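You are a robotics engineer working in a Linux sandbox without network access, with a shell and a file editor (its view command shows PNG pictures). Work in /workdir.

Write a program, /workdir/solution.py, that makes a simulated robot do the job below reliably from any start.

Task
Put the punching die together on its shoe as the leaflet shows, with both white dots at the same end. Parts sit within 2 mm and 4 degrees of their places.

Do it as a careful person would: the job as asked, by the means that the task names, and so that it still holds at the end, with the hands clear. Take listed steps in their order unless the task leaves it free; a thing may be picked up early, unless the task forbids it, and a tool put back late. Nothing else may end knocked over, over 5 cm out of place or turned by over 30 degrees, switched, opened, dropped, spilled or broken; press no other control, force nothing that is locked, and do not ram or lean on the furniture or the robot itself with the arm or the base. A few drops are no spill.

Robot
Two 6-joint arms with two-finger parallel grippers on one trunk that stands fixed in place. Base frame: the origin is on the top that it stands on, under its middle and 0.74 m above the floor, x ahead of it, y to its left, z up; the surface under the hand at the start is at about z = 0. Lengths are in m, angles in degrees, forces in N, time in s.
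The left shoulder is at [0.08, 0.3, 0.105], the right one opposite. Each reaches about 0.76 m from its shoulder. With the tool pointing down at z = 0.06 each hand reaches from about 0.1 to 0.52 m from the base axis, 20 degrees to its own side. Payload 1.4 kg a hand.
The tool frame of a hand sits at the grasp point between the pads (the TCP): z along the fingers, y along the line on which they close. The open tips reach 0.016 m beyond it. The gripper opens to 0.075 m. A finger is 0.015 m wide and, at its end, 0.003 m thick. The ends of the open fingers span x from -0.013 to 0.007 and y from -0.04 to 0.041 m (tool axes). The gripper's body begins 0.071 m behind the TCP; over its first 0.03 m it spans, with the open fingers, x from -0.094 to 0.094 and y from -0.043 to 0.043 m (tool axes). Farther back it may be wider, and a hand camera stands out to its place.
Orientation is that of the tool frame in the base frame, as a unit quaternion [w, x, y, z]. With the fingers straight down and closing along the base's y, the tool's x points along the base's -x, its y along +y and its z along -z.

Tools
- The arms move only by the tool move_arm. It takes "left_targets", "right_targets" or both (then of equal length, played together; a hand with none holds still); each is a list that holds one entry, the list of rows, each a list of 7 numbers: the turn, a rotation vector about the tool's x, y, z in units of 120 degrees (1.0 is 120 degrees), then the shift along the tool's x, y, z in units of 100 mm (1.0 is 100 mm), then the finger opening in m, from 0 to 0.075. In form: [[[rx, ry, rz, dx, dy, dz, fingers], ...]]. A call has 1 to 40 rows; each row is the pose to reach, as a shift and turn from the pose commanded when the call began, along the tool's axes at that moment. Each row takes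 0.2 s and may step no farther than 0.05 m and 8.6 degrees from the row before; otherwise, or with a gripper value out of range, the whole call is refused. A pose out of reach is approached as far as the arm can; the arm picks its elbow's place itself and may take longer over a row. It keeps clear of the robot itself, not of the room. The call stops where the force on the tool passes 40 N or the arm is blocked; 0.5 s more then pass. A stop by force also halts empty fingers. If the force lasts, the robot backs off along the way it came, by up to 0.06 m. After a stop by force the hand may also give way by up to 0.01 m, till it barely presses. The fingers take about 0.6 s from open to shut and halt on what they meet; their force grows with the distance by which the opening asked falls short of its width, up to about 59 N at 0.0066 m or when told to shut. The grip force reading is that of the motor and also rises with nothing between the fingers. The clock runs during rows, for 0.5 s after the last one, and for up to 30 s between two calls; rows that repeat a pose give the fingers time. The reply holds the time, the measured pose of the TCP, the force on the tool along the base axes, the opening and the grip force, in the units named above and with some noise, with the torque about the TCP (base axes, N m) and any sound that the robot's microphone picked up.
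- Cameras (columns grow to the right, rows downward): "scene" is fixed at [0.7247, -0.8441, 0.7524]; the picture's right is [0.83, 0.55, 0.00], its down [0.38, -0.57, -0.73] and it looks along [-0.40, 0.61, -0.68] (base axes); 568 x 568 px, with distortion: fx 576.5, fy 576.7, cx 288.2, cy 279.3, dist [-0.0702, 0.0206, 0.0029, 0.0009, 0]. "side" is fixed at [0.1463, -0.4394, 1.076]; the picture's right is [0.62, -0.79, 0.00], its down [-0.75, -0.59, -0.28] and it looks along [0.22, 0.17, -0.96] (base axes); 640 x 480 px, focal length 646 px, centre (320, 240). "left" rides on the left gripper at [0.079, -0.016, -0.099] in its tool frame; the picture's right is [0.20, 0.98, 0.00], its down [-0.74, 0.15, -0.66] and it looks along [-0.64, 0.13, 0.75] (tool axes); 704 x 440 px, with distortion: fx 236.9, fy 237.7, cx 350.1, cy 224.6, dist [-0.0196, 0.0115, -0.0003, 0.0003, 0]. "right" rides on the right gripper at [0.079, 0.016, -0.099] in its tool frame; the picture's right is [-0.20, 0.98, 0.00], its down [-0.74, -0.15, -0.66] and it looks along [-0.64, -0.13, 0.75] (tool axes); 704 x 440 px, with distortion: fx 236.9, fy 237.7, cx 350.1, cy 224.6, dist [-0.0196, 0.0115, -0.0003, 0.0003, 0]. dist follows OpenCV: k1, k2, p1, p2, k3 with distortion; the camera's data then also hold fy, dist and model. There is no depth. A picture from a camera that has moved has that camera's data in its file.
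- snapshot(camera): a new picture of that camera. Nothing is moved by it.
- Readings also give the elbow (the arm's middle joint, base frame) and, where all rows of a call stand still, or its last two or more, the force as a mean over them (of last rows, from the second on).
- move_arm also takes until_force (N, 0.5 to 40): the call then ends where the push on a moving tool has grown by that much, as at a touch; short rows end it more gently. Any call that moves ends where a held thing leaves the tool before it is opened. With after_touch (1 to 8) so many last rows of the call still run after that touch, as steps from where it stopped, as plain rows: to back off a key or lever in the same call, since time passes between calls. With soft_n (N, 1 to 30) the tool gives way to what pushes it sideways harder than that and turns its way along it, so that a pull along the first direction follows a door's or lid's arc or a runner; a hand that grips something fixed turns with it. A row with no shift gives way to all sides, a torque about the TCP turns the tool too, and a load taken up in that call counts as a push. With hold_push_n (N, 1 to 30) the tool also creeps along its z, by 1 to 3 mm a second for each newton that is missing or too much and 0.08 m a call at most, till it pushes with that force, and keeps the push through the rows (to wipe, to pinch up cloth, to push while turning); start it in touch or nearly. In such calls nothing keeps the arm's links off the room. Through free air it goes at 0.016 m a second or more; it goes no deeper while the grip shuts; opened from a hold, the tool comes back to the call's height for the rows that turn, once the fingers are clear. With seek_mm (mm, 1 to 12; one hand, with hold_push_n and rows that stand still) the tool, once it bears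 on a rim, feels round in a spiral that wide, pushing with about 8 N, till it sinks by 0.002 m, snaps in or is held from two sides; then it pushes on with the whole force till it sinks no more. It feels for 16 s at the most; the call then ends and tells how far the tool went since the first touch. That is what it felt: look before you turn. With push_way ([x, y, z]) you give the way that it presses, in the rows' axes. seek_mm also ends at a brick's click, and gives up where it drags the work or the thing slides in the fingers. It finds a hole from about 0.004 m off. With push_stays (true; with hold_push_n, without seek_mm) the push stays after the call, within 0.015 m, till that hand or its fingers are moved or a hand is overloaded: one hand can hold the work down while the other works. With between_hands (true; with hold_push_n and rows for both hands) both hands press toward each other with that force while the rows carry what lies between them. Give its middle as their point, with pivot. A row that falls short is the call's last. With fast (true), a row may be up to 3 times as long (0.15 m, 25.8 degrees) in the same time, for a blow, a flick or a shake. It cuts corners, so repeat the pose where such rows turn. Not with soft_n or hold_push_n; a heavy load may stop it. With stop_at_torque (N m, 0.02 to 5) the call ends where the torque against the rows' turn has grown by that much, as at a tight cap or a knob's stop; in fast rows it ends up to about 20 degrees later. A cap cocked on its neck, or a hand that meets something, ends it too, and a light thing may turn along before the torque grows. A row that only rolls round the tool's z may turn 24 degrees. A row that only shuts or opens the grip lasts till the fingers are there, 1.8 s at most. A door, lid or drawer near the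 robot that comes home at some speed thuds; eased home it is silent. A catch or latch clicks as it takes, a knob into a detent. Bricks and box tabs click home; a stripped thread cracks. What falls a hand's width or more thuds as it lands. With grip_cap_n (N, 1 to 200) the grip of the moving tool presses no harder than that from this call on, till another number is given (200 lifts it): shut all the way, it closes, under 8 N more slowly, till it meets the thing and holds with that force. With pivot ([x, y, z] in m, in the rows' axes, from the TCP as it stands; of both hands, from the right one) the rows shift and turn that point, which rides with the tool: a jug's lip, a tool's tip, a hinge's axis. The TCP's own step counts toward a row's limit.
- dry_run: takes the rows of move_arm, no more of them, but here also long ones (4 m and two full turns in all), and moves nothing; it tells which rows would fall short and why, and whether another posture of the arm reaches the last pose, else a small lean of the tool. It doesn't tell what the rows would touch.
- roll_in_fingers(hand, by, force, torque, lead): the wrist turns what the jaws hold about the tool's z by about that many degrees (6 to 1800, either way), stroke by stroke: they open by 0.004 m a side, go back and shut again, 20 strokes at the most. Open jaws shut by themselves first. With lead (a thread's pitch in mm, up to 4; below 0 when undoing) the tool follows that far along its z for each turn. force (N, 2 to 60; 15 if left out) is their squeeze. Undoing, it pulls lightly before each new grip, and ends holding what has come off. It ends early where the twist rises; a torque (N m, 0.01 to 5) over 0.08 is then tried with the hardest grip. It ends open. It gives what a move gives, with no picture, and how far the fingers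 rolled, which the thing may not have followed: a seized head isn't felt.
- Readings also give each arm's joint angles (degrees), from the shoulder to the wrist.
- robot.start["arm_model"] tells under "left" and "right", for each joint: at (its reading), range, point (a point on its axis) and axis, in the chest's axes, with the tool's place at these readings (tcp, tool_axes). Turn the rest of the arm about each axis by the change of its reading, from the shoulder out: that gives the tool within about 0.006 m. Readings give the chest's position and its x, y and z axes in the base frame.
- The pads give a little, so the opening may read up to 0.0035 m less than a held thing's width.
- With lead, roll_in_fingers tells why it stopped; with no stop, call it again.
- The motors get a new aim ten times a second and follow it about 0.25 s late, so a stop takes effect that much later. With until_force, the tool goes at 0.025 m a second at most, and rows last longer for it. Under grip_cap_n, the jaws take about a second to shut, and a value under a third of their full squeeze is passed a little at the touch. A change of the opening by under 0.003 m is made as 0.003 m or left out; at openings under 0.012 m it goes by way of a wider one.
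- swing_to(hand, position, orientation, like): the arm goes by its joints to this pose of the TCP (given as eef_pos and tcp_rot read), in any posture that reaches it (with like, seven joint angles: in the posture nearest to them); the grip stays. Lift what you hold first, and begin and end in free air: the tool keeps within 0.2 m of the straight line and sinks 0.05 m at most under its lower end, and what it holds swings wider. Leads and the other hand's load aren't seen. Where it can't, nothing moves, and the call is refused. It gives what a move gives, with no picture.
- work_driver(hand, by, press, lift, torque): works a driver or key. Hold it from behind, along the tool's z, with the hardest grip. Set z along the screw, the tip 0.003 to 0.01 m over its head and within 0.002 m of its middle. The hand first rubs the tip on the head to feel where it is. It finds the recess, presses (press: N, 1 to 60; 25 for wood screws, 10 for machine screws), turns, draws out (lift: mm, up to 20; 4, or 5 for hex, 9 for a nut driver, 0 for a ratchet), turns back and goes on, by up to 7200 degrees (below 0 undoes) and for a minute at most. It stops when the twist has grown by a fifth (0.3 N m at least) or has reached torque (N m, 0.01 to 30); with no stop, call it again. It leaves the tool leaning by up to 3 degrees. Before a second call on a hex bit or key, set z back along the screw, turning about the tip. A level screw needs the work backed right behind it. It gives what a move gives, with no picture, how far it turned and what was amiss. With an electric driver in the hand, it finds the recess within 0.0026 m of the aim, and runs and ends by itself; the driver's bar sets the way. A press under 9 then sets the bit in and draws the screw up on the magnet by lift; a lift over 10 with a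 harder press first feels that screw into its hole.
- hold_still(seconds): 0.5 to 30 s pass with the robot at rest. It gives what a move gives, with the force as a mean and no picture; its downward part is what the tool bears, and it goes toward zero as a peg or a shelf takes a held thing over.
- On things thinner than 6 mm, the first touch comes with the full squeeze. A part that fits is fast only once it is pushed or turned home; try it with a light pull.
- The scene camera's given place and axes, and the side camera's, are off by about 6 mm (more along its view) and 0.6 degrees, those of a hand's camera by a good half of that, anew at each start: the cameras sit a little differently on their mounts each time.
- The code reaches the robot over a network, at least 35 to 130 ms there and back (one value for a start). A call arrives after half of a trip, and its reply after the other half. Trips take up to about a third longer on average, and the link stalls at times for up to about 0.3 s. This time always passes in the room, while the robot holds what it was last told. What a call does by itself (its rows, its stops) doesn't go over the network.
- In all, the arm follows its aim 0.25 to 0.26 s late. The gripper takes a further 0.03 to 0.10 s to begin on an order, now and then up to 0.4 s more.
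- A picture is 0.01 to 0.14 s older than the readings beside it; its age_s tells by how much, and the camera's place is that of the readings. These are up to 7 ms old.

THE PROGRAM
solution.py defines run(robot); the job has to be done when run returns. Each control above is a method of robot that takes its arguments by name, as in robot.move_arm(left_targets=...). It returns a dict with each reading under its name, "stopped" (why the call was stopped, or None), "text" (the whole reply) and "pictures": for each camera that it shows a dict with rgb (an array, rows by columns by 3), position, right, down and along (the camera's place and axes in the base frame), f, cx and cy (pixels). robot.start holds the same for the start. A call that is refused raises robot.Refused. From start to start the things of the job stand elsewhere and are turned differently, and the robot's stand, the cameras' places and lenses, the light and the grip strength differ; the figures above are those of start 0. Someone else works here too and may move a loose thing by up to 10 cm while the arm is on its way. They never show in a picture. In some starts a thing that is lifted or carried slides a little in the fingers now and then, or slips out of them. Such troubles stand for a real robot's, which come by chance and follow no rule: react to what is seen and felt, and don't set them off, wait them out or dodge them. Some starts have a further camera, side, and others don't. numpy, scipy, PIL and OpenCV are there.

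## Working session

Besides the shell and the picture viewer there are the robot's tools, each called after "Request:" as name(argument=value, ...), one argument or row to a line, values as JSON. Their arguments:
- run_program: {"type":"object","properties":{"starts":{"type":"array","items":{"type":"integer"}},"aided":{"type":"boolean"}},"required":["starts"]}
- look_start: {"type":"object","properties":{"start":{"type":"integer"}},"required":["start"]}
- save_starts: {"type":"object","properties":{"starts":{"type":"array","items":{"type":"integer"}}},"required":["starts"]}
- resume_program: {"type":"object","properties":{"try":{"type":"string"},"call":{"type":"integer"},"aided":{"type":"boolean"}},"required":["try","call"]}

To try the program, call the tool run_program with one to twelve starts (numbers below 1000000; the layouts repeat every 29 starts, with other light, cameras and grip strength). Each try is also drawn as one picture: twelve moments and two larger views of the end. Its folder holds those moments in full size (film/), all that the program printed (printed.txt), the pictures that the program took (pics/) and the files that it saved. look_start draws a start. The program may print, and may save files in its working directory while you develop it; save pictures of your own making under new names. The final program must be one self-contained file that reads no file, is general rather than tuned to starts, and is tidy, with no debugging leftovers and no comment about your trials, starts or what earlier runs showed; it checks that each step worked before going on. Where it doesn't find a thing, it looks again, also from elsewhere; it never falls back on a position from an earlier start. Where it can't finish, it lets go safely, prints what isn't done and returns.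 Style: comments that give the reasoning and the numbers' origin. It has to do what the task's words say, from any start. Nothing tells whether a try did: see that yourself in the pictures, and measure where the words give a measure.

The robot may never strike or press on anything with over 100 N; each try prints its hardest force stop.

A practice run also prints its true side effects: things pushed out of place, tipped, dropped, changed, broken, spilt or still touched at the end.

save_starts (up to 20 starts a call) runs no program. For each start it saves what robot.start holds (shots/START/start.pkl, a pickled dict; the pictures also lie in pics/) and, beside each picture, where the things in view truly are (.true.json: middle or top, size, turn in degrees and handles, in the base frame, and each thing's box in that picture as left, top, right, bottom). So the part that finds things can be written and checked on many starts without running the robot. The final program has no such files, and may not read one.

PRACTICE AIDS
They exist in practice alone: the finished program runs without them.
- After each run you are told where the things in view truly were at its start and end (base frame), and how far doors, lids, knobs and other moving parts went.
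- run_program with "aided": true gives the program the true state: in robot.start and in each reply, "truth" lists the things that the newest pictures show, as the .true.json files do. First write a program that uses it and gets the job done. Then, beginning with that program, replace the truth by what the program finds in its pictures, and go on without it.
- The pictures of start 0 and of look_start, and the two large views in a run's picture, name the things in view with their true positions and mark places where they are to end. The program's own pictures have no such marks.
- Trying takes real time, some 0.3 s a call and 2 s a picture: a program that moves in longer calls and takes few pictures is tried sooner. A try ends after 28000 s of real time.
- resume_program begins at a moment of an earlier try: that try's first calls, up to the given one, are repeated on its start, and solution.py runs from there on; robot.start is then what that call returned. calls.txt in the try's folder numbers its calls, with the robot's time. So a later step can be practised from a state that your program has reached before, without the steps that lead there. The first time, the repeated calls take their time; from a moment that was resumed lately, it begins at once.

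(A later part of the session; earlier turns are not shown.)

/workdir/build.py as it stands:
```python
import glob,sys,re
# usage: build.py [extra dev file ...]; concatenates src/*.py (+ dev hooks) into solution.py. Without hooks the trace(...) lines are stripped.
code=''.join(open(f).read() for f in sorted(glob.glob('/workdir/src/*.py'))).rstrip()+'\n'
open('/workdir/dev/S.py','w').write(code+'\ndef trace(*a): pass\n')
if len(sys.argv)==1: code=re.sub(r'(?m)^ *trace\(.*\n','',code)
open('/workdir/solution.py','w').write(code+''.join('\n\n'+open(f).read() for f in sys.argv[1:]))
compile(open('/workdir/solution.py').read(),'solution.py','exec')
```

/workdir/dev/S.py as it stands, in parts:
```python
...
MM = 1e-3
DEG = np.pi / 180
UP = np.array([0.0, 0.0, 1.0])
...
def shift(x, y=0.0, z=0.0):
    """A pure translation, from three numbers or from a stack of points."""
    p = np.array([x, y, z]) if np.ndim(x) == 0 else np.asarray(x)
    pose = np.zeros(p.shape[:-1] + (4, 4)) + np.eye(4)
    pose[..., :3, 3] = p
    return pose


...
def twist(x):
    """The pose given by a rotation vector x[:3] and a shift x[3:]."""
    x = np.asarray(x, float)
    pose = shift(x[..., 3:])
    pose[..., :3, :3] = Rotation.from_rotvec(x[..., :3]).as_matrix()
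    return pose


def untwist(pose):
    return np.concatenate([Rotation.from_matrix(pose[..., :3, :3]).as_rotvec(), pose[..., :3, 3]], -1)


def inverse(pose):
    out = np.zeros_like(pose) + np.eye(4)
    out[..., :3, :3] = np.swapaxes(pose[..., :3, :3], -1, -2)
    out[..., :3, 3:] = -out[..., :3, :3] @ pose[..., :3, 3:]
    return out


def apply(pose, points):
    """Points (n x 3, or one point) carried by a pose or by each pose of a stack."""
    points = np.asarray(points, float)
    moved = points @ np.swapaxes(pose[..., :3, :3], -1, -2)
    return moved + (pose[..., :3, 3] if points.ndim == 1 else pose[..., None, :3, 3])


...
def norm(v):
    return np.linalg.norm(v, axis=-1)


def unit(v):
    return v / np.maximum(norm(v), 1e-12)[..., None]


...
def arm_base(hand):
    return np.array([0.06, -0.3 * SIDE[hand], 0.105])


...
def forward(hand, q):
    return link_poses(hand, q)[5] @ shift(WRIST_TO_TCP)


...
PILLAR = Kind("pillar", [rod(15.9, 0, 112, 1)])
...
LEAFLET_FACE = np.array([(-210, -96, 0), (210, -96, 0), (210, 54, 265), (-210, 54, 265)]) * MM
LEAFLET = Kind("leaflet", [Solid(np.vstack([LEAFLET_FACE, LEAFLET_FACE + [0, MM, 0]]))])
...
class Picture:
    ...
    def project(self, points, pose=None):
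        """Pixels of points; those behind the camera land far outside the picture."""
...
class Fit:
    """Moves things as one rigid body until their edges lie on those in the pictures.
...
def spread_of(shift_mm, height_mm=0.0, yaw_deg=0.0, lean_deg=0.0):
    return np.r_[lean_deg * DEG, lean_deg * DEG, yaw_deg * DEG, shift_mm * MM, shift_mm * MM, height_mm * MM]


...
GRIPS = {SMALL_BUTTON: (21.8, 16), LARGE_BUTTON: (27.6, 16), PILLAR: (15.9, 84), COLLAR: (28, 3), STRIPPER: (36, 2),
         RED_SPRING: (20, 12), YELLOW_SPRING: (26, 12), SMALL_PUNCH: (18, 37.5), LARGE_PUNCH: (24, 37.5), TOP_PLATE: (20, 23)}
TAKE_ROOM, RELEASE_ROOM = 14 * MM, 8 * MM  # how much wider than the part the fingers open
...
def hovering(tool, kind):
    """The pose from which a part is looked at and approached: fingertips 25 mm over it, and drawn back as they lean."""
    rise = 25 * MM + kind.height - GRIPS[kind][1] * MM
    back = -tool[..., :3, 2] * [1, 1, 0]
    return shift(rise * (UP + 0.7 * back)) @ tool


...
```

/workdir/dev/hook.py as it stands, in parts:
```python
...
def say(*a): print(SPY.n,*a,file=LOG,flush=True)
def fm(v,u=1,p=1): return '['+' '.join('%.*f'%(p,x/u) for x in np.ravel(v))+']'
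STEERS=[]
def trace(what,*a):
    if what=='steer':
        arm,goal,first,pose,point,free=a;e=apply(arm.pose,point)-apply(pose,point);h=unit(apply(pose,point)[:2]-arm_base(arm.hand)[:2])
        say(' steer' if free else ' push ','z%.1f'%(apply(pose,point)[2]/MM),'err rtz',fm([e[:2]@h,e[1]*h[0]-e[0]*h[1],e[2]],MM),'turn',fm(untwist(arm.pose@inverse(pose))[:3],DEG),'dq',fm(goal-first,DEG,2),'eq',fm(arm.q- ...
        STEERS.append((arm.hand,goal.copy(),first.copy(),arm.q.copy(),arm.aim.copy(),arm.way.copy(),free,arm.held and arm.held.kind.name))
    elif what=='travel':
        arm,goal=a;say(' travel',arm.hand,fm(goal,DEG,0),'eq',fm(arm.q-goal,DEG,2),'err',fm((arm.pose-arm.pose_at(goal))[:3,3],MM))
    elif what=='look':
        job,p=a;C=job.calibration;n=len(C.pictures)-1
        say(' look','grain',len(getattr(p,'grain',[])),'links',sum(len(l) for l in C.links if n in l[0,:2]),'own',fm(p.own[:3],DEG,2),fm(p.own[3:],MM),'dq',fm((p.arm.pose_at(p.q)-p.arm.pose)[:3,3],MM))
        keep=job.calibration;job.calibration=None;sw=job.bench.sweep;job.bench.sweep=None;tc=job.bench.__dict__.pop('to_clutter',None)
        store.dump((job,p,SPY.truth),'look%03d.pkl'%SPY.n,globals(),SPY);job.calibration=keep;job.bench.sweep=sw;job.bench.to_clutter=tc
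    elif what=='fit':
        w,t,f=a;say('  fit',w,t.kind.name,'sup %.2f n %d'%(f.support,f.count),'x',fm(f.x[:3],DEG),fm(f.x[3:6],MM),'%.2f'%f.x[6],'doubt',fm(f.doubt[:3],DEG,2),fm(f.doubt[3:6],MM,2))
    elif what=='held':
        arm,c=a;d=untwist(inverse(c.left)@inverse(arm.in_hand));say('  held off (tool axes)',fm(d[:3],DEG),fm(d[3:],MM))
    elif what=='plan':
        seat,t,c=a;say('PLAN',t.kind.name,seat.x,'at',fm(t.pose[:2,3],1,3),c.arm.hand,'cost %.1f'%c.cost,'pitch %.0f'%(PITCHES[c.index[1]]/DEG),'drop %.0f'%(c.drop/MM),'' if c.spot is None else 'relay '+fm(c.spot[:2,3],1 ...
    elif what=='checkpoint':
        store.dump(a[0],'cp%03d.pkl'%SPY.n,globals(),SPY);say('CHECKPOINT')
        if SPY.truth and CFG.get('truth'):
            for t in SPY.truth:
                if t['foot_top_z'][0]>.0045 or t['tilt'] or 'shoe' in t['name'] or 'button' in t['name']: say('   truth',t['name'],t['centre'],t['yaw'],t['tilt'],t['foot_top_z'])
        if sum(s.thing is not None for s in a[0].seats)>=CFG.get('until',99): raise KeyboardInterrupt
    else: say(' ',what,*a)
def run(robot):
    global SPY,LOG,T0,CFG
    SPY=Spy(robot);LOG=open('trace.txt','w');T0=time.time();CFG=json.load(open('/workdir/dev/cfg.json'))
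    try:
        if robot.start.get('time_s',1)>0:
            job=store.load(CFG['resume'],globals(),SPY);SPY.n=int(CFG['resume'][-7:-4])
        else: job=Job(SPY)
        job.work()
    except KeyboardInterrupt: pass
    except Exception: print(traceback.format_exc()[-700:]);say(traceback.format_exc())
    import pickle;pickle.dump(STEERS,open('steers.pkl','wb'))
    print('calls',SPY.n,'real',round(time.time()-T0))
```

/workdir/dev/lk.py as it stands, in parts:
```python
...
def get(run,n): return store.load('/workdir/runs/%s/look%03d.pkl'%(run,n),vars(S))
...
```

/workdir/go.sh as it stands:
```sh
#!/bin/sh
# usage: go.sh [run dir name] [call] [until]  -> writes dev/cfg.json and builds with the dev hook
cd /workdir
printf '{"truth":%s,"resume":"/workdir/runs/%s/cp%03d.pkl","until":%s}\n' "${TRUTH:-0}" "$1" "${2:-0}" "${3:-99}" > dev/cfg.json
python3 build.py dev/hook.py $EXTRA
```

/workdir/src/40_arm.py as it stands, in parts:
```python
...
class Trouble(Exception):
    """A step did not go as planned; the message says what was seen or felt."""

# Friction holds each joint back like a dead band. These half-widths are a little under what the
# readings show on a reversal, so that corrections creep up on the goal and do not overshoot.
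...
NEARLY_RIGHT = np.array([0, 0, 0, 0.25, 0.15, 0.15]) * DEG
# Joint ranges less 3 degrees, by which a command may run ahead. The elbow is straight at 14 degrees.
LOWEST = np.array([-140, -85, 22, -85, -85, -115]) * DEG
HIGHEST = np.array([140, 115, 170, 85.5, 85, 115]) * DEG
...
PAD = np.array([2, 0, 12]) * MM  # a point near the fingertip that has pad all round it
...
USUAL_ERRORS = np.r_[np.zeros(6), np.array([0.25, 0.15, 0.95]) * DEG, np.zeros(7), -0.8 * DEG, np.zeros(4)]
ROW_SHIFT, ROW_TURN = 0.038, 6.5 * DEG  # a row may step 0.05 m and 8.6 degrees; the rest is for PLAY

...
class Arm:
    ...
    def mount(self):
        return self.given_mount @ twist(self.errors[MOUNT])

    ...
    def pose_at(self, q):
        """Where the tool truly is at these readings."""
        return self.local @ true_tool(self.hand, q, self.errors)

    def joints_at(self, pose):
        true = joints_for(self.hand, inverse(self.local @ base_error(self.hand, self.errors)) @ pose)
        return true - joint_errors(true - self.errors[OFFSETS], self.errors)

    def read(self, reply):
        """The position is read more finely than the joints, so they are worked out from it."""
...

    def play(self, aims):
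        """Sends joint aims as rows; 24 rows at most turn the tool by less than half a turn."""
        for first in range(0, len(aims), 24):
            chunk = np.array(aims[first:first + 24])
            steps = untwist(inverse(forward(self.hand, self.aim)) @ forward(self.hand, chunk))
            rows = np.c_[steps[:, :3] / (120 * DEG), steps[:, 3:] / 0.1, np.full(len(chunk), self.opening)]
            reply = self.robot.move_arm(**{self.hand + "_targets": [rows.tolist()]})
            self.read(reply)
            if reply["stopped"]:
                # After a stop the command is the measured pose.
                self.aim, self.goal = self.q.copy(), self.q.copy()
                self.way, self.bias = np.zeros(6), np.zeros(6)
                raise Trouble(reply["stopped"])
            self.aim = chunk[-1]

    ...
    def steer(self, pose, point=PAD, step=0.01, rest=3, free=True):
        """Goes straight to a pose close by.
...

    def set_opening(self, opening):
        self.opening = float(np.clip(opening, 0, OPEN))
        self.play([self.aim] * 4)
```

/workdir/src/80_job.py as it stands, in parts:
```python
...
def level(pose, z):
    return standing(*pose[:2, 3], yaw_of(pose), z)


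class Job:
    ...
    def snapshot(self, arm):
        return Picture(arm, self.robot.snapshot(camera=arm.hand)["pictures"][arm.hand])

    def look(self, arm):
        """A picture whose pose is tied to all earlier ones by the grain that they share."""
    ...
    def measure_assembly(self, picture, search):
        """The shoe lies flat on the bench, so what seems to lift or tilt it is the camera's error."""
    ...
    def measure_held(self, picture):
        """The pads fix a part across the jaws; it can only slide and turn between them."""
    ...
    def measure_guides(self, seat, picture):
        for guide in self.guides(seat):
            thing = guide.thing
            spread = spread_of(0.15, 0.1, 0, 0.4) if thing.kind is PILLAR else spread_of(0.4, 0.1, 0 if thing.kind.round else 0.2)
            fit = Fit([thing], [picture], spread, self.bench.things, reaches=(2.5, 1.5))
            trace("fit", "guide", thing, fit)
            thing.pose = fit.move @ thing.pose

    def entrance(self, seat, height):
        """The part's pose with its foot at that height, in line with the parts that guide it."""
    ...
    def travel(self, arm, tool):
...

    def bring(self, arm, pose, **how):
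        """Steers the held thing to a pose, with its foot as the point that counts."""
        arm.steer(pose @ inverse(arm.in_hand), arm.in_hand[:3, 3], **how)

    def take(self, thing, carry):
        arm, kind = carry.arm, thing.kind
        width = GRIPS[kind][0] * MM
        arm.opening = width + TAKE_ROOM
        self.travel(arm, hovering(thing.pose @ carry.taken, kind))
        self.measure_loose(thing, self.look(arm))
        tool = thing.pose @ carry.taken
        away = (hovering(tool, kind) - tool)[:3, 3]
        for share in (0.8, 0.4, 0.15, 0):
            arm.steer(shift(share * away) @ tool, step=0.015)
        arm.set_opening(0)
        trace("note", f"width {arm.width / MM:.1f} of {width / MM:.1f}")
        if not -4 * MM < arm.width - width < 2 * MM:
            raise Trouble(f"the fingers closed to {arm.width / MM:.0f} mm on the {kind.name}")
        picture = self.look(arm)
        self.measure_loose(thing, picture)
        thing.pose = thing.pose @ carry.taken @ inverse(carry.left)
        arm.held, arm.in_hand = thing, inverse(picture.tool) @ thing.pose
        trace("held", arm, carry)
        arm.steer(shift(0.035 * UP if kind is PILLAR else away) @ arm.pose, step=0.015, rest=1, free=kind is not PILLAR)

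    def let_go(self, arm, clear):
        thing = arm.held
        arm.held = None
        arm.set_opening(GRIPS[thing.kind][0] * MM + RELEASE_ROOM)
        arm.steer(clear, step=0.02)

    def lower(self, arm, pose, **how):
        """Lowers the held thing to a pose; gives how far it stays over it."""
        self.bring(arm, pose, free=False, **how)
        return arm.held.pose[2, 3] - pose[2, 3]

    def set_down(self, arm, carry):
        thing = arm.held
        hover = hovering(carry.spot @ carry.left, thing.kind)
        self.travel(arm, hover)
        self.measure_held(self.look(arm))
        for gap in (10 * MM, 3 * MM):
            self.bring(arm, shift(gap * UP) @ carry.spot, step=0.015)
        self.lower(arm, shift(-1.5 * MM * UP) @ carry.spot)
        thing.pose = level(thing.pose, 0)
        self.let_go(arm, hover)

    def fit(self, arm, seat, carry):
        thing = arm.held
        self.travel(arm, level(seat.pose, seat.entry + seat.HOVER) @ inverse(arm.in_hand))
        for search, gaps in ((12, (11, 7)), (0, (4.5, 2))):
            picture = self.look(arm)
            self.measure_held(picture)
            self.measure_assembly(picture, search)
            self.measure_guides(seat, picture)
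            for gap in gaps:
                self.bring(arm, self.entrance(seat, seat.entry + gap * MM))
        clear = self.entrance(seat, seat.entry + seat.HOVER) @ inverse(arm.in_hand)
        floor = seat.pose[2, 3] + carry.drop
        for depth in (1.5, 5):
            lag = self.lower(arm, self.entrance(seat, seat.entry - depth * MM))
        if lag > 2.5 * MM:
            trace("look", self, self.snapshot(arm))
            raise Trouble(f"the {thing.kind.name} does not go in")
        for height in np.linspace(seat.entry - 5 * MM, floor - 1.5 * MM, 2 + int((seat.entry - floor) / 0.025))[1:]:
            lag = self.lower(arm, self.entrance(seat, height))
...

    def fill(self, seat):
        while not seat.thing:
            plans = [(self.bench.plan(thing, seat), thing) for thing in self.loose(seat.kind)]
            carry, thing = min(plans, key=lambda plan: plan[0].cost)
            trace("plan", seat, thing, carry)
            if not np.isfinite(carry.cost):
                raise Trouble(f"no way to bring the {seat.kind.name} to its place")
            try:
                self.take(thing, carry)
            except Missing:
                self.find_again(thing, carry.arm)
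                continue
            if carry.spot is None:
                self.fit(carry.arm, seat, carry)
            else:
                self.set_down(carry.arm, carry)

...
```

```bash
cd /workdir && python3 - <<'E'
p='src/40_arm.py';s=open(p).read()
a=s.index('# Friction holds each joint back');b=s.index('# Joint ranges less')
s=s[:a]+'''# Friction holds each joint back like a dead band, of these half-widths in the readings of a reversal.
PLAY = np.array([0.08, 0.28, 0.22, 0.6, 0.33, 0.4]) * DEG
SCATTER = np.array([0.12, 0.2, 0.45, 0.3, 0.2, 0.2]) * DEG  # how the same move differs from one time to the next
RUN_UP = np.array([0.25, 0.4, 0.7, 0.6, 0.4, 0.5]) * DEG  # a turn that surely takes up a joint's play
WRIST_LAG = np.array([0, 0, 0, 0.6, 0.6, 0.6])  # in rows: the wrist settles about 0.12 s later than the arm
'''+s[b:]
s=s.replace("ROW_SHIFT, ROW_TURN = 0.038, 6.5 * DEG  # a row may step 0.05 m and 8.6 degrees; the rest is for PLAY","ROW_SHIFT, ROW_TURN = 0.046, 8 * DEG  # a row may step 0.05 m and 8.6 degrees\nTRAVEL_STEP = 0.035")
a=s.index('    def play(self, aims):');b=s.index('    def set_opening')
s=s[:a]+'''    def rows_between(self, a, b, step, turn):
        tools = forward(self.hand, np.linspace(a, b, 9))
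        moves = untwist(inverse(tools[:-1]) @ tools[1:])
        return int(max(8 * norm(moves[:, 3:]).max() / step, 8 * norm(moves[:, :3]).max() / turn) * 0.999) + 1

    def play(self, aims):
        """Sends joint aims as rows; 22 rows at most turn the tool by less than half a turn."""
        aims = np.vstack([np.linspace(a, b, self.rows_between(a, b, ROW_SHIFT, ROW_TURN) + 1)[1:]
                          for a, b in zip([self.aim] + list(aims), aims)])
        for first in range(0, len(aims), 22):
            chunk = aims[first:first + 22]
            steps = untwist(inverse(forward(self.hand, self.aim)) @ forward(self.hand, chunk))
            rows = np.c_[steps[:, :3] / (120 * DEG), steps[:, 3:] / 0.1, np.full(len(chunk), self.opening)]
            reply = self.robot.move_arm(**{self.hand + "_targets": [rows.tolist()]})
            self.read(reply)
            if reply["stopped"]:
                # After a stop the command is the measured pose.
                self.aim, self.goal = self.q.copy(), self.q.copy()
                self.way, self.bias = np.zeros(6), np.zeros(6)
                raise Trouble(reply["stopped"])
            self.aim = chunk[-1]

    def follow(self, goals, step=TRAVEL_STEP, rest=2, free=True):
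        """Goes through these readings, with each joint's command ahead by its friction and its lag.

        In free air what is left over shows the load, as far as it is more than scatter, and is allowed for from then on.
        """
        path, ways, turning_from = [self.goal], [], self.q if free else self.goal
        for goal in goals:
            change = goal - turning_from
            self.way = np.where(abs(change) > 0.004 * DEG, np.sign(change), self.way)
            count = self.rows_between(path[-1], goal, step, 0.8 * ROW_TURN)
            shares = np.linspace(0, 1, count + 1)[1:]
            if count > 2:  # short steps at both ends keep the load from swinging
                shares = np.r_[shares[0] / 3, shares[:-1], 1 - shares[0] / 3, 1]
            path += list(path[-1] + (goal - path[-1]) * shares[:, None])
            ways += [self.way] * len(shares)
            turning_from = goal
        self.goal = path[-1]
        path, ways = np.array(path + path[-1:] * rest), np.array(ways + ways[-1:] * rest)
        self.play(path[1:] + self.bias + PLAY * ways + WRIST_LAG * np.gradient(path, axis=0)[1:])
        if free:
            miss = self.goal - self.q
            self.bias = np.clip(self.bias + miss - 0.5 * np.clip(miss, -SCATTER, SCATTER), -6 * DEG, 6 * DEG)

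    def reach(self, poses):
        goals = self.joints_at(poses)
        if not ((goals > LOWEST - 2 * DEG) & (goals < HIGHEST + 2 * DEG)).all():
            raise Trouble(f"out of the {self.hand} arm's reach")
        return goals

    def glide(self, pose, step=0.012, rest=2, free=True):
        """Goes straight to a pose close by, by that step a row."""
        start = self.pose_at(self.goal)
        move = untwist(inverse(start) @ pose)
        shares = np.linspace(0, 1, int(norm(move[3:]) / step) + 2)[1:]
        self.follow(self.reach(start @ twist(shares[:, None] * move)), 2 * step, rest, free)
        trace("steer", self, pose, free)

    def come_down(self, pose, height=6 * MM):
        """Reaches a pose from above, with every joint already turning as it will on the way farther down.

        Small corrections drown in the joints' play. Made again from above, the same way repeats to 0.4 mm.
        """
        goal, above, below = self.reach(shift(np.outer([0, height, -3 * MM], UP)) @ pose)
        way = np.where(below < goal, -1, 1)
        start = goal - way * np.maximum((goal - above) * way, RUN_UP)
        self.follow([start, start, (start + 2 * goal) / 3, goal], 0.012, rest=3)
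        trace("down", self, pose, True)

'''+s[b:]
open(p,'w').write(s)

p='src/80_job.py';s=open(p).read()
a=s.index('    def bring(self');b=s.index('    def take(self')
s=s[:a]+s[b:]
s=s.replace('''        for share in (0.8, 0.4, 0.15, 0):
            arm.steer(shift(share * away) @ tool, step=0.015)
''','''        arm.come_down(shift(0.7 * away) @ tool, 0.3 * away[2])
        arm.glide(shift(0.15 * away) @ tool, 0.008)
        arm.glide(tool, 0.003, free=False)
''')
s=s.replace("arm.steer(shift(0.035 * UP if kind is PILLAR else away) @ arm.pose, step=0.015, rest=1, free=kind is not PILLAR)",
"arm.glide(shift(0.035 * UP if kind is PILLAR else away) @ tool, 0.006)")
a=s.index('    def let_go(self');b=s.index('    def fill(self')
s=s[:a]+'''    def let_go(self, arm, clear):
        thing = arm.held
        arm.held = None
        arm.set_opening(GRIPS[thing.kind][0] * MM + RELEASE_ROOM)
        arm.glide(clear, 0.008)

    def lower(self, arm, pose, step):
        """Lowers the held thing toward a pose; gives how far the readings stay over it."""
        arm.glide(pose @ inverse(arm.in_hand), step, free=False)
        return arm.held.pose[2, 3] - pose[2, 3]

    def set_down(self, arm, carry):
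        thing = arm.held
        hover = hovering(carry.spot @ carry.left, thing.kind)
        self.travel(arm, hover)
        self.measure_held(self.look(arm))
        arm.glide(shift(5 * MM * UP) @ carry.spot @ inverse(arm.in_hand), 0.008)
        self.lower(arm, shift(-2 * MM * UP) @ carry.spot, 1.5 * MM)
        thing.pose = level(thing.pose, 0)
        self.let_go(arm, hover)

    def measure_all(self, arm, seat, search):
        picture = self.look(arm)
        self.measure_held(picture)
        self.measure_assembly(picture, search)
        self.measure_guides(seat, picture)

    def find_way_in(self, arm, seat):
        """Tries the held part at its entrance until it goes in; gives the sideways offset at which it did.

        The wrist is too soft to slide a part that bears on a rim, so each try begins over it. A blocked
        try rules out the offsets within the chamfer's millimetre of it, and the likeliest one left is next.
        """
        thing = arm.held
        outward = unit(apply(arm.pose, PAD) - apply(arm.pose, arm.mount[:3, 3]))[:2]
        offsets = np.moveaxis(np.indices((41, 41)), 0, -1) * 0.15 * MM - 3 * MM
        # Pictures tell least along the line of sight.
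        belief = np.exp(-0.5 * (norm(offsets) / (0.5 * MM)) ** 2 + 0.3 * (offsets @ unit(outward) / (0.5 * MM)) ** 2) + 0.003
        for attempt in range(12):
            offset = np.r_[offsets.reshape(-1, 2)[cv2.GaussianBlur(belief, (0, 0), 4).argmax()], 0]
            arm.come_down(shift(offset) @ self.entrance(seat, seat.entry + 5 * MM) @ inverse(arm.in_hand))
            self.measure_all(arm, seat, 0)
            for _ in range(4):
                ready = shift(offset) @ self.entrance(seat, seat.entry + 3 * MM)
                arm.come_down(ready @ inverse(arm.in_hand))
                if norm((thing.pose - ready)[:2, 3]) < 0.55 * MM:
                    break
            self.lower(arm, shift(offset) @ self.entrance(seat, seat.entry - 1.5 * MM), 0.6 * MM)
            tried = (thing.pose - self.entrance(seat, seat.entry))[:2, 3]
            lag = self.lower(arm, shift(offset) @ self.entrance(seat, seat.entry - 7 * MM), 1.2 * MM)
            trace("note", "try", attempt, "offset", offset[:2] / MM, "tried", tried / MM, "lag", round(lag / MM, 1))
            if lag < 3 * MM or seat.rise < 5 * MM:
                return offset
            trace("look", self, self.snapshot(arm))
            belief *= 1 - 0.85 * np.exp(-(norm(offsets - tried) / MM) ** 4)
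        raise Trouble(f"the {thing.kind.name} does not go in")

    def fit(self, arm, seat, carry):
        thing = arm.held
        self.travel(arm, level(seat.pose, seat.entry + seat.HOVER) @ inverse(arm.in_hand))
        self.measure_all(arm, seat, 12)
        offset = self.find_way_in(arm, seat)
        clear = self.entrance(seat, seat.entry + seat.HOVER) @ inverse(arm.in_hand)
        floor = seat.pose[2, 3] + carry.drop
        for height in np.linspace(seat.entry - 7 * MM, floor - 2 * MM, 2 + int((seat.entry - floor) / 0.025))[1:]:
            lag = self.lower(arm, shift(offset) @ self.entrance(seat, height), 3 * MM)
        trace("look", self, self.snapshot(arm))
        self.let_go(arm, clear)
        picture = self.look(arm)
        thing.pose = self.entrance(seat, seat.pose[2, 3])
        self.measure_assembly(picture, 0)
        seat.thing = thing
        fit = Fit([thing], [picture], spread_of(0.3, 5, 0 if thing.kind.round else 0.2, 0.5), self.bench.things, search=14)
        trace("fit", "seated", thing, fit)
        thing.pose = fit.move @ thing.pose

'''+s[b:]
open(p,'w').write(s)

p='dev/hook.py';s=open(p).read()
a=s.index("    if what=='steer':");b=s.index("    elif what=='travel':")
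s=s[:a]+'''    if what in('steer','down'):
        arm,pose,free=a;point=arm.in_hand[:3,3] if arm.held else PAD;e=apply(arm.pose,point)-apply(pose,point);h=unit(apply(pose,point)[:2]-arm_base(arm.hand)[:2])
        say(' down ' if what=='down' else ' glide' if free else ' push ','z%.1f'%(apply(pose,point)[2]/MM),'rtz',fm([e[:2]@h,e[1]*h[0]-e[0]*h[1],e[2]],MM),'turn',fm(untwist(arm.pose@inverse(pose))[:3],DEG),'eq',fm(arm.q-arm.goal,DEG,1),'Fz %.0f'%SPY.last[arm.hand+'_wrist_force'][2])
        STEERS.append((what,arm.hand,arm.goal.copy(),arm.q.copy(),arm.aim.copy(),arm.way.copy(),free,arm.held and arm.held.kind.name,SPY.n))
'''+s[b:]
s=s.replace("'eq',fm(arm.q-goal,DEG,2),'err',fm((arm.pose-arm.pose_at(goal))[:3,3],MM))","'err',fm((arm.pose-arm.pose_at(goal))[:3,3],MM),'bias',fm(arm.bias,DEG))\n        STEERS.append((what,arm.hand,arm.goal.copy(),arm.q.copy(),arm.aim.copy(),arm.way.copy(),True,arm.held and arm.held.kind.name,SPY.n))")
s=s.replace(",'dq',fm((p.arm.pose_at(p.q)-p.arm.pose)[:3,3],MM))",")")
s=s.replace("print(traceback.format_exc()[-700:])","print(traceback.format_exc()[-400:])")
open(p,'w').write(s)
E
TRUTH=1 ./go.sh 011_start0 44
```

```text
(no output)
```

Request:
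resume_program(
  try="011_start0",
  call=44,
  aided=true,
)

```text
start 0: the program ran to its end; ended at 650 s after 319 calls; force stops 0; side effects: pd top is still touched; picture: runs/017_start0/film.png
truly, at the start (base frame, m): die shoe middle [0.54, -0.189, 0.012], turned -48.0 degrees; guide pillar middle [0.17, 0.0, 0.06], turned -45.0 degrees; spacer collar middle [0.493, -0.292, 0.007], turned -57.0 degrees; guide pillar middle [0.21, -0.04, 0.06], turned -45.0 degrees; spacer collar middle [0.462, -0.254, 0.007], turned 63.0 degrees; small die button middle [0.433, -0.104, 0.014], turned 80.0 degrees; red die spring middle [0.467, -0.445, 0.014], turned -73.0 degrees; small punch middle [0.343, -0.283, 0.023], turned -146.0 degrees; large die button middle [0.427, -0.381, 0.014], turned 85.0 degrees; yellow die spring middle [0.561, -0.461, 0.014], turned 54.0 degrees; large punch middle [0.403, -0.29, 0.023], turned -77.0 degrees; stripper plate middle [0.352, -0.018, 0.006], turned -7.0 degrees; top plate middle [0.411, -0.516, 0.023], turned 144.0 degrees; spotting blue tin middle [0.339, 0.339, 0.03], turned -45.0 degrees; leaflet middle [0.614, 0.003, 0.133], turned -49.0 degrees
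truly, at the end (base frame, m): die shoe middle [0.54, -0.189, 0.012], turned -48.0 degrees; guide pillar middle [0.49, -0.134, 0.061], turned -91.0 degrees; spacer collar middle [0.49, -0.134, 0.031], turned -33.0 degrees; guide pillar middle [0.589, -0.244, 0.063], turned -105.0 degrees; spacer collar middle [0.589, -0.244, 0.031], turned 65.0 degrees; small die button middle [0.523, -0.17, 0.028], turned 52.0 degrees; red die spring middle [0.409, -0.171, 0.01], turned -93.0 degrees; small punch middle [0.406, -0.171, 0.009], turned -93.0 degrees; large die button middle [0.557, -0.207, 0.028], turned 106.0 degrees; yellow die spring middle [0.556, -0.207, 0.064], turned 45.0 degrees; large punch middle [0.557, -0.207, 0.066], turned -65.0 degrees; stripper plate middle [0.54, -0.189, 0.048], turned -48.0 degrees; top plate middle [0.544, -0.188, 0.135], turned 131.0 degrees; leaflet middle [0.614, 0.003, 0.133], turned -49.0 degrees; spotting blue tin middle [0.339, 0.339, 0.03], turned -45.0 degrees
ay_in(arm, seat)
  File "solution.py", line 1599, in find_way_in
    self.measure_all(arm, seat, 0)
    ~~~~~~~~~~~~~~~~^^^^^^^^^^^^^^
  File "solution.py", line 1582, in measure_all
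    self.measure_assembly(picture, search)
    ~~~~~~~~~~~~~~~~~~~~~^^^^^^^^^^^^^^^^^
  File "solution.py", line 1472, in measure_assembly
    raise Missing(self.shoe)
<run_path>.Missing: the shoe is not where it was

calls 363 real 750
```

```bash
cd /workdir && grep -E "PLAN|note|seated|held off" runs/017_start0/trace.txt | cut -c1-150 | sed 's/doubt.*//'; grep -E "truth" runs/017_start0/trace.txt | tail -12
```

```text
44 PLAN small button -25 at [0.436 -0.107] right cost 0.3 pitch 15 drop 10  t 1
51   note found again [array([360.77, -86.25])]
51 PLAN small button -25 at [0.361 -0.086] right cost 0.3 pitch 15 drop 10  t 12
57   note width 20.9 of 21.8
58   held off (tool axes) [0.2 -0.1 0.4] [-0.6 0.1 -2.1]
67   note try 0 offset [0. 0.] tried [-0.08 -0.18] lag 3.3
75   note try 1 offset [0.6  0.15] tried [0.39 0.52] lag 3.4
81   note try 2 offset [-0.9  0. ] tried [-0.93 -0.44] lag 4.5
89   note try 3 offset [ 1.05 -0.3 ] tried [ 0.68 -0.76] lag 2.9
94   fit seated small button sup 0.65 n 77 x [0.1 0.2 -0.0] [0.2 -0.0 15.7] -0.03 
94 PLAN large button 25 at [0.429 -0.384] right cost 0.7 pitch 15 drop 10  t 93
100   note width 26.7 of 27.6
101   held off (tool axes) [0.1 0.1 0.2] [-0.3 -0.1 -0.5]
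109   note try 0 offset [0. 0.] tried [-0.52 -0.08] lag 3.6
115   note try 1 offset [0.6 0. ] tried [ 0.43 -0.01] lag 3.2
121   note try 2 offset [0.9 0. ] tried [0.16 0.01] lag 2.7
126   fit seated large button sup 0.66 n 99 x [0.2 0.1 0.0] [0.1 -0.1 16.8] 0.08 
126 PLAN pillar -74 at [0.174 -0.001] right cost 0.4 pitch 15 drop 0  t 158
132   note width 15.1 of 15.9
133   held off (tool axes) [0.2 0.3 -0.1] [1.3 0.5 0.5]
143   note try 0 offset [0. 0.] tried [ 0.72 -0.05] lag 0.1
148   fit seated pillar sup 0.34 n 133 x [-0.1 -0.0 -0.0] [0.1 -0.0 4.5] -0.10 
148 PLAN pillar 74 at [0.214 -0.042] right cost 2.5 pitch 30 drop 0  t 201
154   note width 15.1 of 15.9
155   held off (tool axes) [0.1 -0.1 -0.1] [1.1 0.4 -1.1]
167   note try 0 offset [0. 0.] tried [-1.05 -0.08] lag 5.3
173   note try 1 offset [0.3 0. ] tried [ 0.61 -0.43] lag -0.5
178   fit seated pillar sup 0.60 n 140 x [-0.1 0.0 -0.0] [-0.1 0.1 4.6] -0.07 
178 PLAN collar -74 at [0.495 -0.296] right cost 1.5 pitch 20 drop 8  t 261
184   note width 26.1 of 28.0
185   held off (tool axes) [-0.2 0.1 0.3] [0.1 -0.1 -0.2]
193   note try 0 offset [0. 0.] tried [-1.66 -0.3 ] lag -2.3
201   fit seated collar sup 0.66 n 62 x [0.1 -0.1 0.0] [-0.0 0.1 0.5] -0.01 
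201 PLAN collar 74 at [0.464 -0.257] right cost 3.0 pitch 30 drop 4  t 319
207   note width 26.1 of 28.0
208   held off (tool axes) [-0.1 -0.1 0.1] [-0.0 -0.1 -0.4]
216   note try 0 offset [0. 0.] tried [-0.53 -0.39] lag -1.0
224   fit seated collar sup 0.63 n 64 x [0.1 -0.0 0.0] [-0.0 0.1 -0.2] -0.03 
224 PLAN stripper plate 0 at [0.356 -0.020] right cost 5.1 pitch 35 drop 0  t 376
230   note width 35.7 of 36.0
231   held off (tool axes) [-0.2 -0.0 0.0] [-0.2 0.1 0.8]
243   note try 0 offset [0. 0.] tried [-0.36 -0.44] lag 2.3
250   fit seated stripper plate sup 0.73 n 172 x [-0.4 -0.2 0.3] [0.0 0.3 5.3] 0.03 
250 PLAN red spring -25 at [0.469 -0.448] right cost 0.3 pitch 15 drop 0  t 455
256   note width 18.6 of 20.0
257   held off (tool axes) [-0.1 -0.4 0.0] [-1.2 -0.1 0.5]
268   note try 0 offset [0. 0.] tried [0.18 0.2 ] lag 7.0
273   fit seated red spring sup 0.61 n 95 x [-0.0 -0.2 0.0] [-0.1 0.2 5.9] -0.24 
273 PLAN yellow spring 25 at [0.562 -0.465] right cost 1.1 pitch 20 drop 0  t 525
280   note width 24.6 of 26.0
281   held off (tool axes) [-0.0 -0.1 -0.4] [1.2 -0.1 0.7]
292   note try 0 offset [0. 0.] tried [-0.39  0.33] lag 6.4
297   fit seated yellow spring sup 0.76 n 115 x [0.1 0.2 -0.0] [0.1 -0.1 4.8] -0.17 
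297 PLAN small punch -25 at [0.345 -0.285] right cost 2.6 pitch 20 drop 0  t 591
303   note width 16.5 of 18.0
304   held off (tool axes) [-0.1 0.3 -0.0] [1.0 -0.2 -0.4]
315   note try 0 offset [0. 0.] tried [-0.08  0.26] lag -0.3
321   fit seated small punch sup 0.10 n 23 x [0.0 0.0 -0.0] [-0.0 -0.0 -1.0] -0.01 
321 PLAN large punch 25 at [0.406 -0.293] right cost 2.9 pitch 25 drop 0  t 643
327   note width 22.6 of 24.0
328   held off (tool axes) [-0.1 0.2 -0.1] [0.6 -0.2 -0.0]
336   note try 0 offset [0. 0.] tried [-1.96 -0.06] lag -0.8
342   fit seated large punch sup 0.77 n 62 x [0.2 0.1 -0.0] [0.1 -0.0 4.8] -0.08 
342 PLAN top plate 0 at [0.412 -0.519] right cost 2.3 pitch 25 drop 0  t 682
348   note width 19.4 of 20.0
349   held off (tool axes) [-0.1 -0.0 0.2] [0.5 0.3 -0.7]
360   note try 0 offset [0. 0.] tried [-0.85  1.  ] lag 4.1
342    truth die shoe [0.54, -0.189, 0.012] -48.0 0 [0.0, 0.024]
342    truth guide pillar [0.491, -0.134, 0.061] -92.0 1 [0.005, 0.117]
342    truth spacer collar [0.49, -0.134, 0.031] -33.0 0 [0.024, 0.038]
342    truth guide pillar [0.59, -0.244, 0.061] -103.0 0 [0.005, 0.117]
342    truth spacer collar [0.59, -0.244, 0.031] 65.0 0 [0.024, 0.038]
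342    truth small die button [0.523, -0.17, 0.028] 52.0 1 [0.014, 0.042]
342    truth red die spring [0.409, -0.171, 0.01] -93.0 90 [-0.004, 0.023]
342    truth small punch [0.406, -0.171, 0.009] -93.0 90 [-0.004, 0.021]
342    truth large die button [0.557, -0.207, 0.028] 106.0 0 [0.014, 0.042]
342    truth yellow die spring [0.557, -0.208, 0.064] 46.0 0 [0.05, 0.078]
342    truth large punch [0.558, -0.208, 0.066] -65.0 0 [0.043, 0.089]
342    truth stripper plate [0.54, -0.189, 0.048] -48.0 0 [0.042, 0.054]
```

View /workdir/runs/017_start0/film.png

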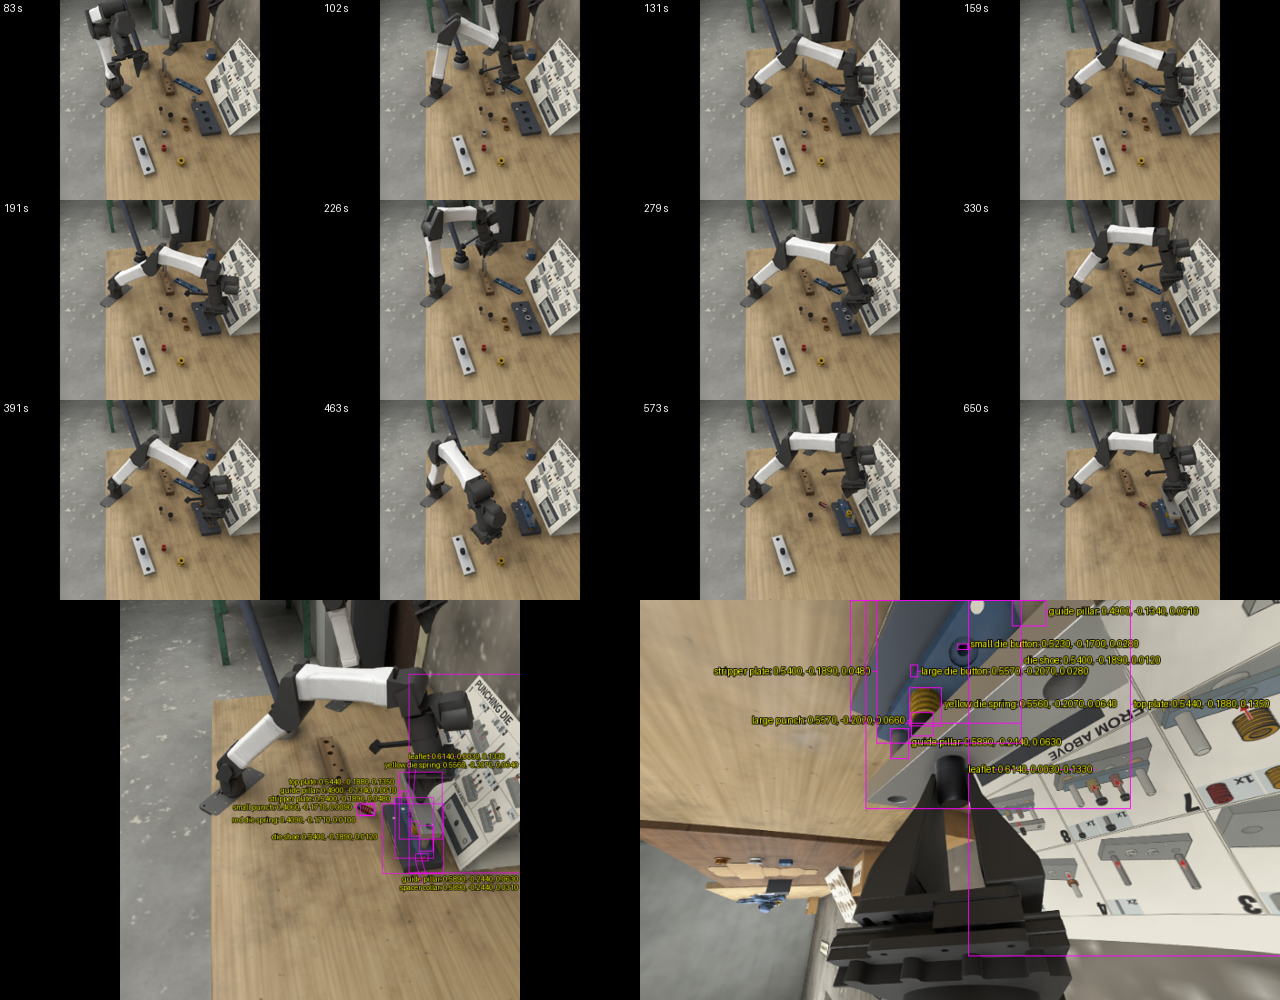

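```bash
cd /workdir && awk '$1>=59 && $1<=94' runs/017_start0/trace.txt | grep -E "push|down|note" | cut -c1-130 | tail -22; awk '$1>=143 && $1<=148' runs/017_start0/trace.txt | grep -E "push"; cat > dev/leaf.py <<'E'
from lk import *
job,p,_=get(sys.argv[1],int(sys.argv[2]));L=[t for t in job.bench.things if t.kind is LEAFLET][0]
u,v=np.meshgrid(np.linspace(0,1,1100),np.linspace(1,0,800));F=LEAFLET_FACE
pts=apply(L.pose,(F[0]+u[...,None]*(F[1]-F[0])+v[...,None]*(F[3]-F[0])).reshape(-1,3)).reshape(800,1100,3)
cv2.imwrite('/workdir/v/a.png',cv2.remap(p.rgb,p.project(pts).astype(np.float32),None,cv2.INTER_CUBIC)[...,::-1])
E
ls runs/017_start0/look*|sed 's/.*look//;s/.pkl//'|xargs; cd dev; python3 leaf.py 017_start0 201
```

```text
67  push  z17.0 rtz [0.3 -0.2 3.3] turn [0.1 -0.2 -0.1] eq [-0.0 -0.2 -0.4 0.4 0.0 0.1] Fz 4
67   note try 0 offset [0. 0.] tried [-0.08 -0.18] lag 3.3
69  down  z29.0 rtz [0.7 -0.5 0.6] turn [-0.1 -0.2 0.2] eq [0.0 -0.0 -0.1 -0.1 0.1 -0.2] Fz -3
71  down  z27.0 rtz [0.7 0.0 0.6] turn [0.1 -0.1 0.1] eq [-0.0 0.0 -0.2 -0.0 -0.1 -0.1] Fz -4
72  down  z27.0 rtz [-1.0 0.5 -0.6] turn [-0.3 0.0 -0.0] eq [0.2 -0.2 0.5 -0.2 0.3 0.1] Fz 2
73  down  z27.0 rtz [-0.5 -0.1 -0.9] turn [0.1 0.1 -0.2] eq [-0.1 0.0 0.2 -0.1 -0.1 0.1] Fz 1
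74  push  z22.5 rtz [-0.1 0.4 0.6] turn [0.1 0.1 -0.2] eq [0.0 0.1 -0.3 0.3 -0.0 0.2] Fz 0
75  push  z17.0 rtz [-0.1 0.4 3.4] turn [0.1 -0.1 -0.1] eq [0.0 -0.1 -0.5 0.6 -0.0 0.2] Fz 6
75   note try 1 offset [0.6  0.15] tried [0.39 0.52] lag 3.4
77  down  z29.0 rtz [0.1 0.4 0.1] turn [-0.1 0.1 -0.0] eq [0.1 0.1 -0.3 0.2 0.1 0.1] Fz 1
79  down  z27.0 rtz [-0.3 0.1 -0.1] turn [0.0 0.2 -0.0] eq [-0.0 0.1 -0.2 0.2 -0.1 0.0] Fz -3
80  push  z22.5 rtz [-0.1 -0.4 0.8] turn [0.0 0.1 -0.1] eq [-0.1 0.1 -0.3 0.3 -0.0 0.0] Fz 2
81  push  z17.0 rtz [0.7 -0.3 4.5] turn [0.0 -0.6 -0.1] eq [0.0 -0.6 0.1 -0.1 0.1 0.0] Fz 5
81   note try 2 offset [-0.9  0. ] tried [-0.93 -0.44] lag 4.5
83  down  z29.0 rtz [2.7 0.2 2.6] turn [0.2 -0.6 0.1] eq [0.0 -0.0 -0.5 -0.1 -0.0 -0.1] Fz -2
85  down  z27.0 rtz [-1.0 -0.0 -0.2] turn [0.0 0.2 0.1] eq [-0.0 -0.0 0.1 0.1 -0.1 -0.1] Fz -1
86  down  z27.0 rtz [-1.2 -0.1 -1.0] turn [-0.3 0.2 -0.0] eq [0.1 0.0 0.2 0.1 0.2 0.0] Fz -3
87  down  z27.0 rtz [0.1 -0.3 0.3] turn [0.2 0.0 -0.1] eq [-0.1 0.0 -0.1 0.1 -0.2 0.0] Fz 2
88  push  z22.5 rtz [-0.5 -0.4 0.5] turn [0.1 0.2 -0.2] eq [-0.1 0.1 -0.2 0.3 -0.2 0.1] Fz 1
89  push  z17.0 rtz [-0.2 0.5 2.9] turn [0.2 -0.0 -0.2] eq [-0.0 -0.2 -0.4 0.5 -0.1 0.2] Fz 6
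89   note try 3 offset [ 1.05 -0.3 ] tried [ 0.68 -0.76] lag 2.9
90  push  z7.5 rtz [-0.6 0.8 5.6] turn [0.2 -0.3 -0.2] eq [0.0 -0.6 -0.2 0.5 -0.0 0.2] Fz 14
143  push  z17.0 rtz [1.0 0.1 0.1] turn [0.1 -0.3 -0.0] eq [0.0 -0.2 0.4 -0.5 0.0 0.1] Fz 2
144  push  z-2.0 rtz [0.7 -0.0 5.3] turn [-0.2 -0.6 -0.0] eq [0.2 -0.5 -0.3 0.3 0.4 0.1] Fz 9
046 049 051 053 058 061 063 068 070 076 078 082 084 091 094 096 101 104 106 110 112 116 118 123 126 128 133 136 138 145 148 150 155 159 161 168 170 175 178 180 185 188 190 198 201 203 208 211 213 221 224 226 231 235 237 247 250 252 257 260 262 270 273 276 281 284 286 294 297 299 304 307 309 318 321 323 328 331 333 339 342 344 349 352 354 361 363
```

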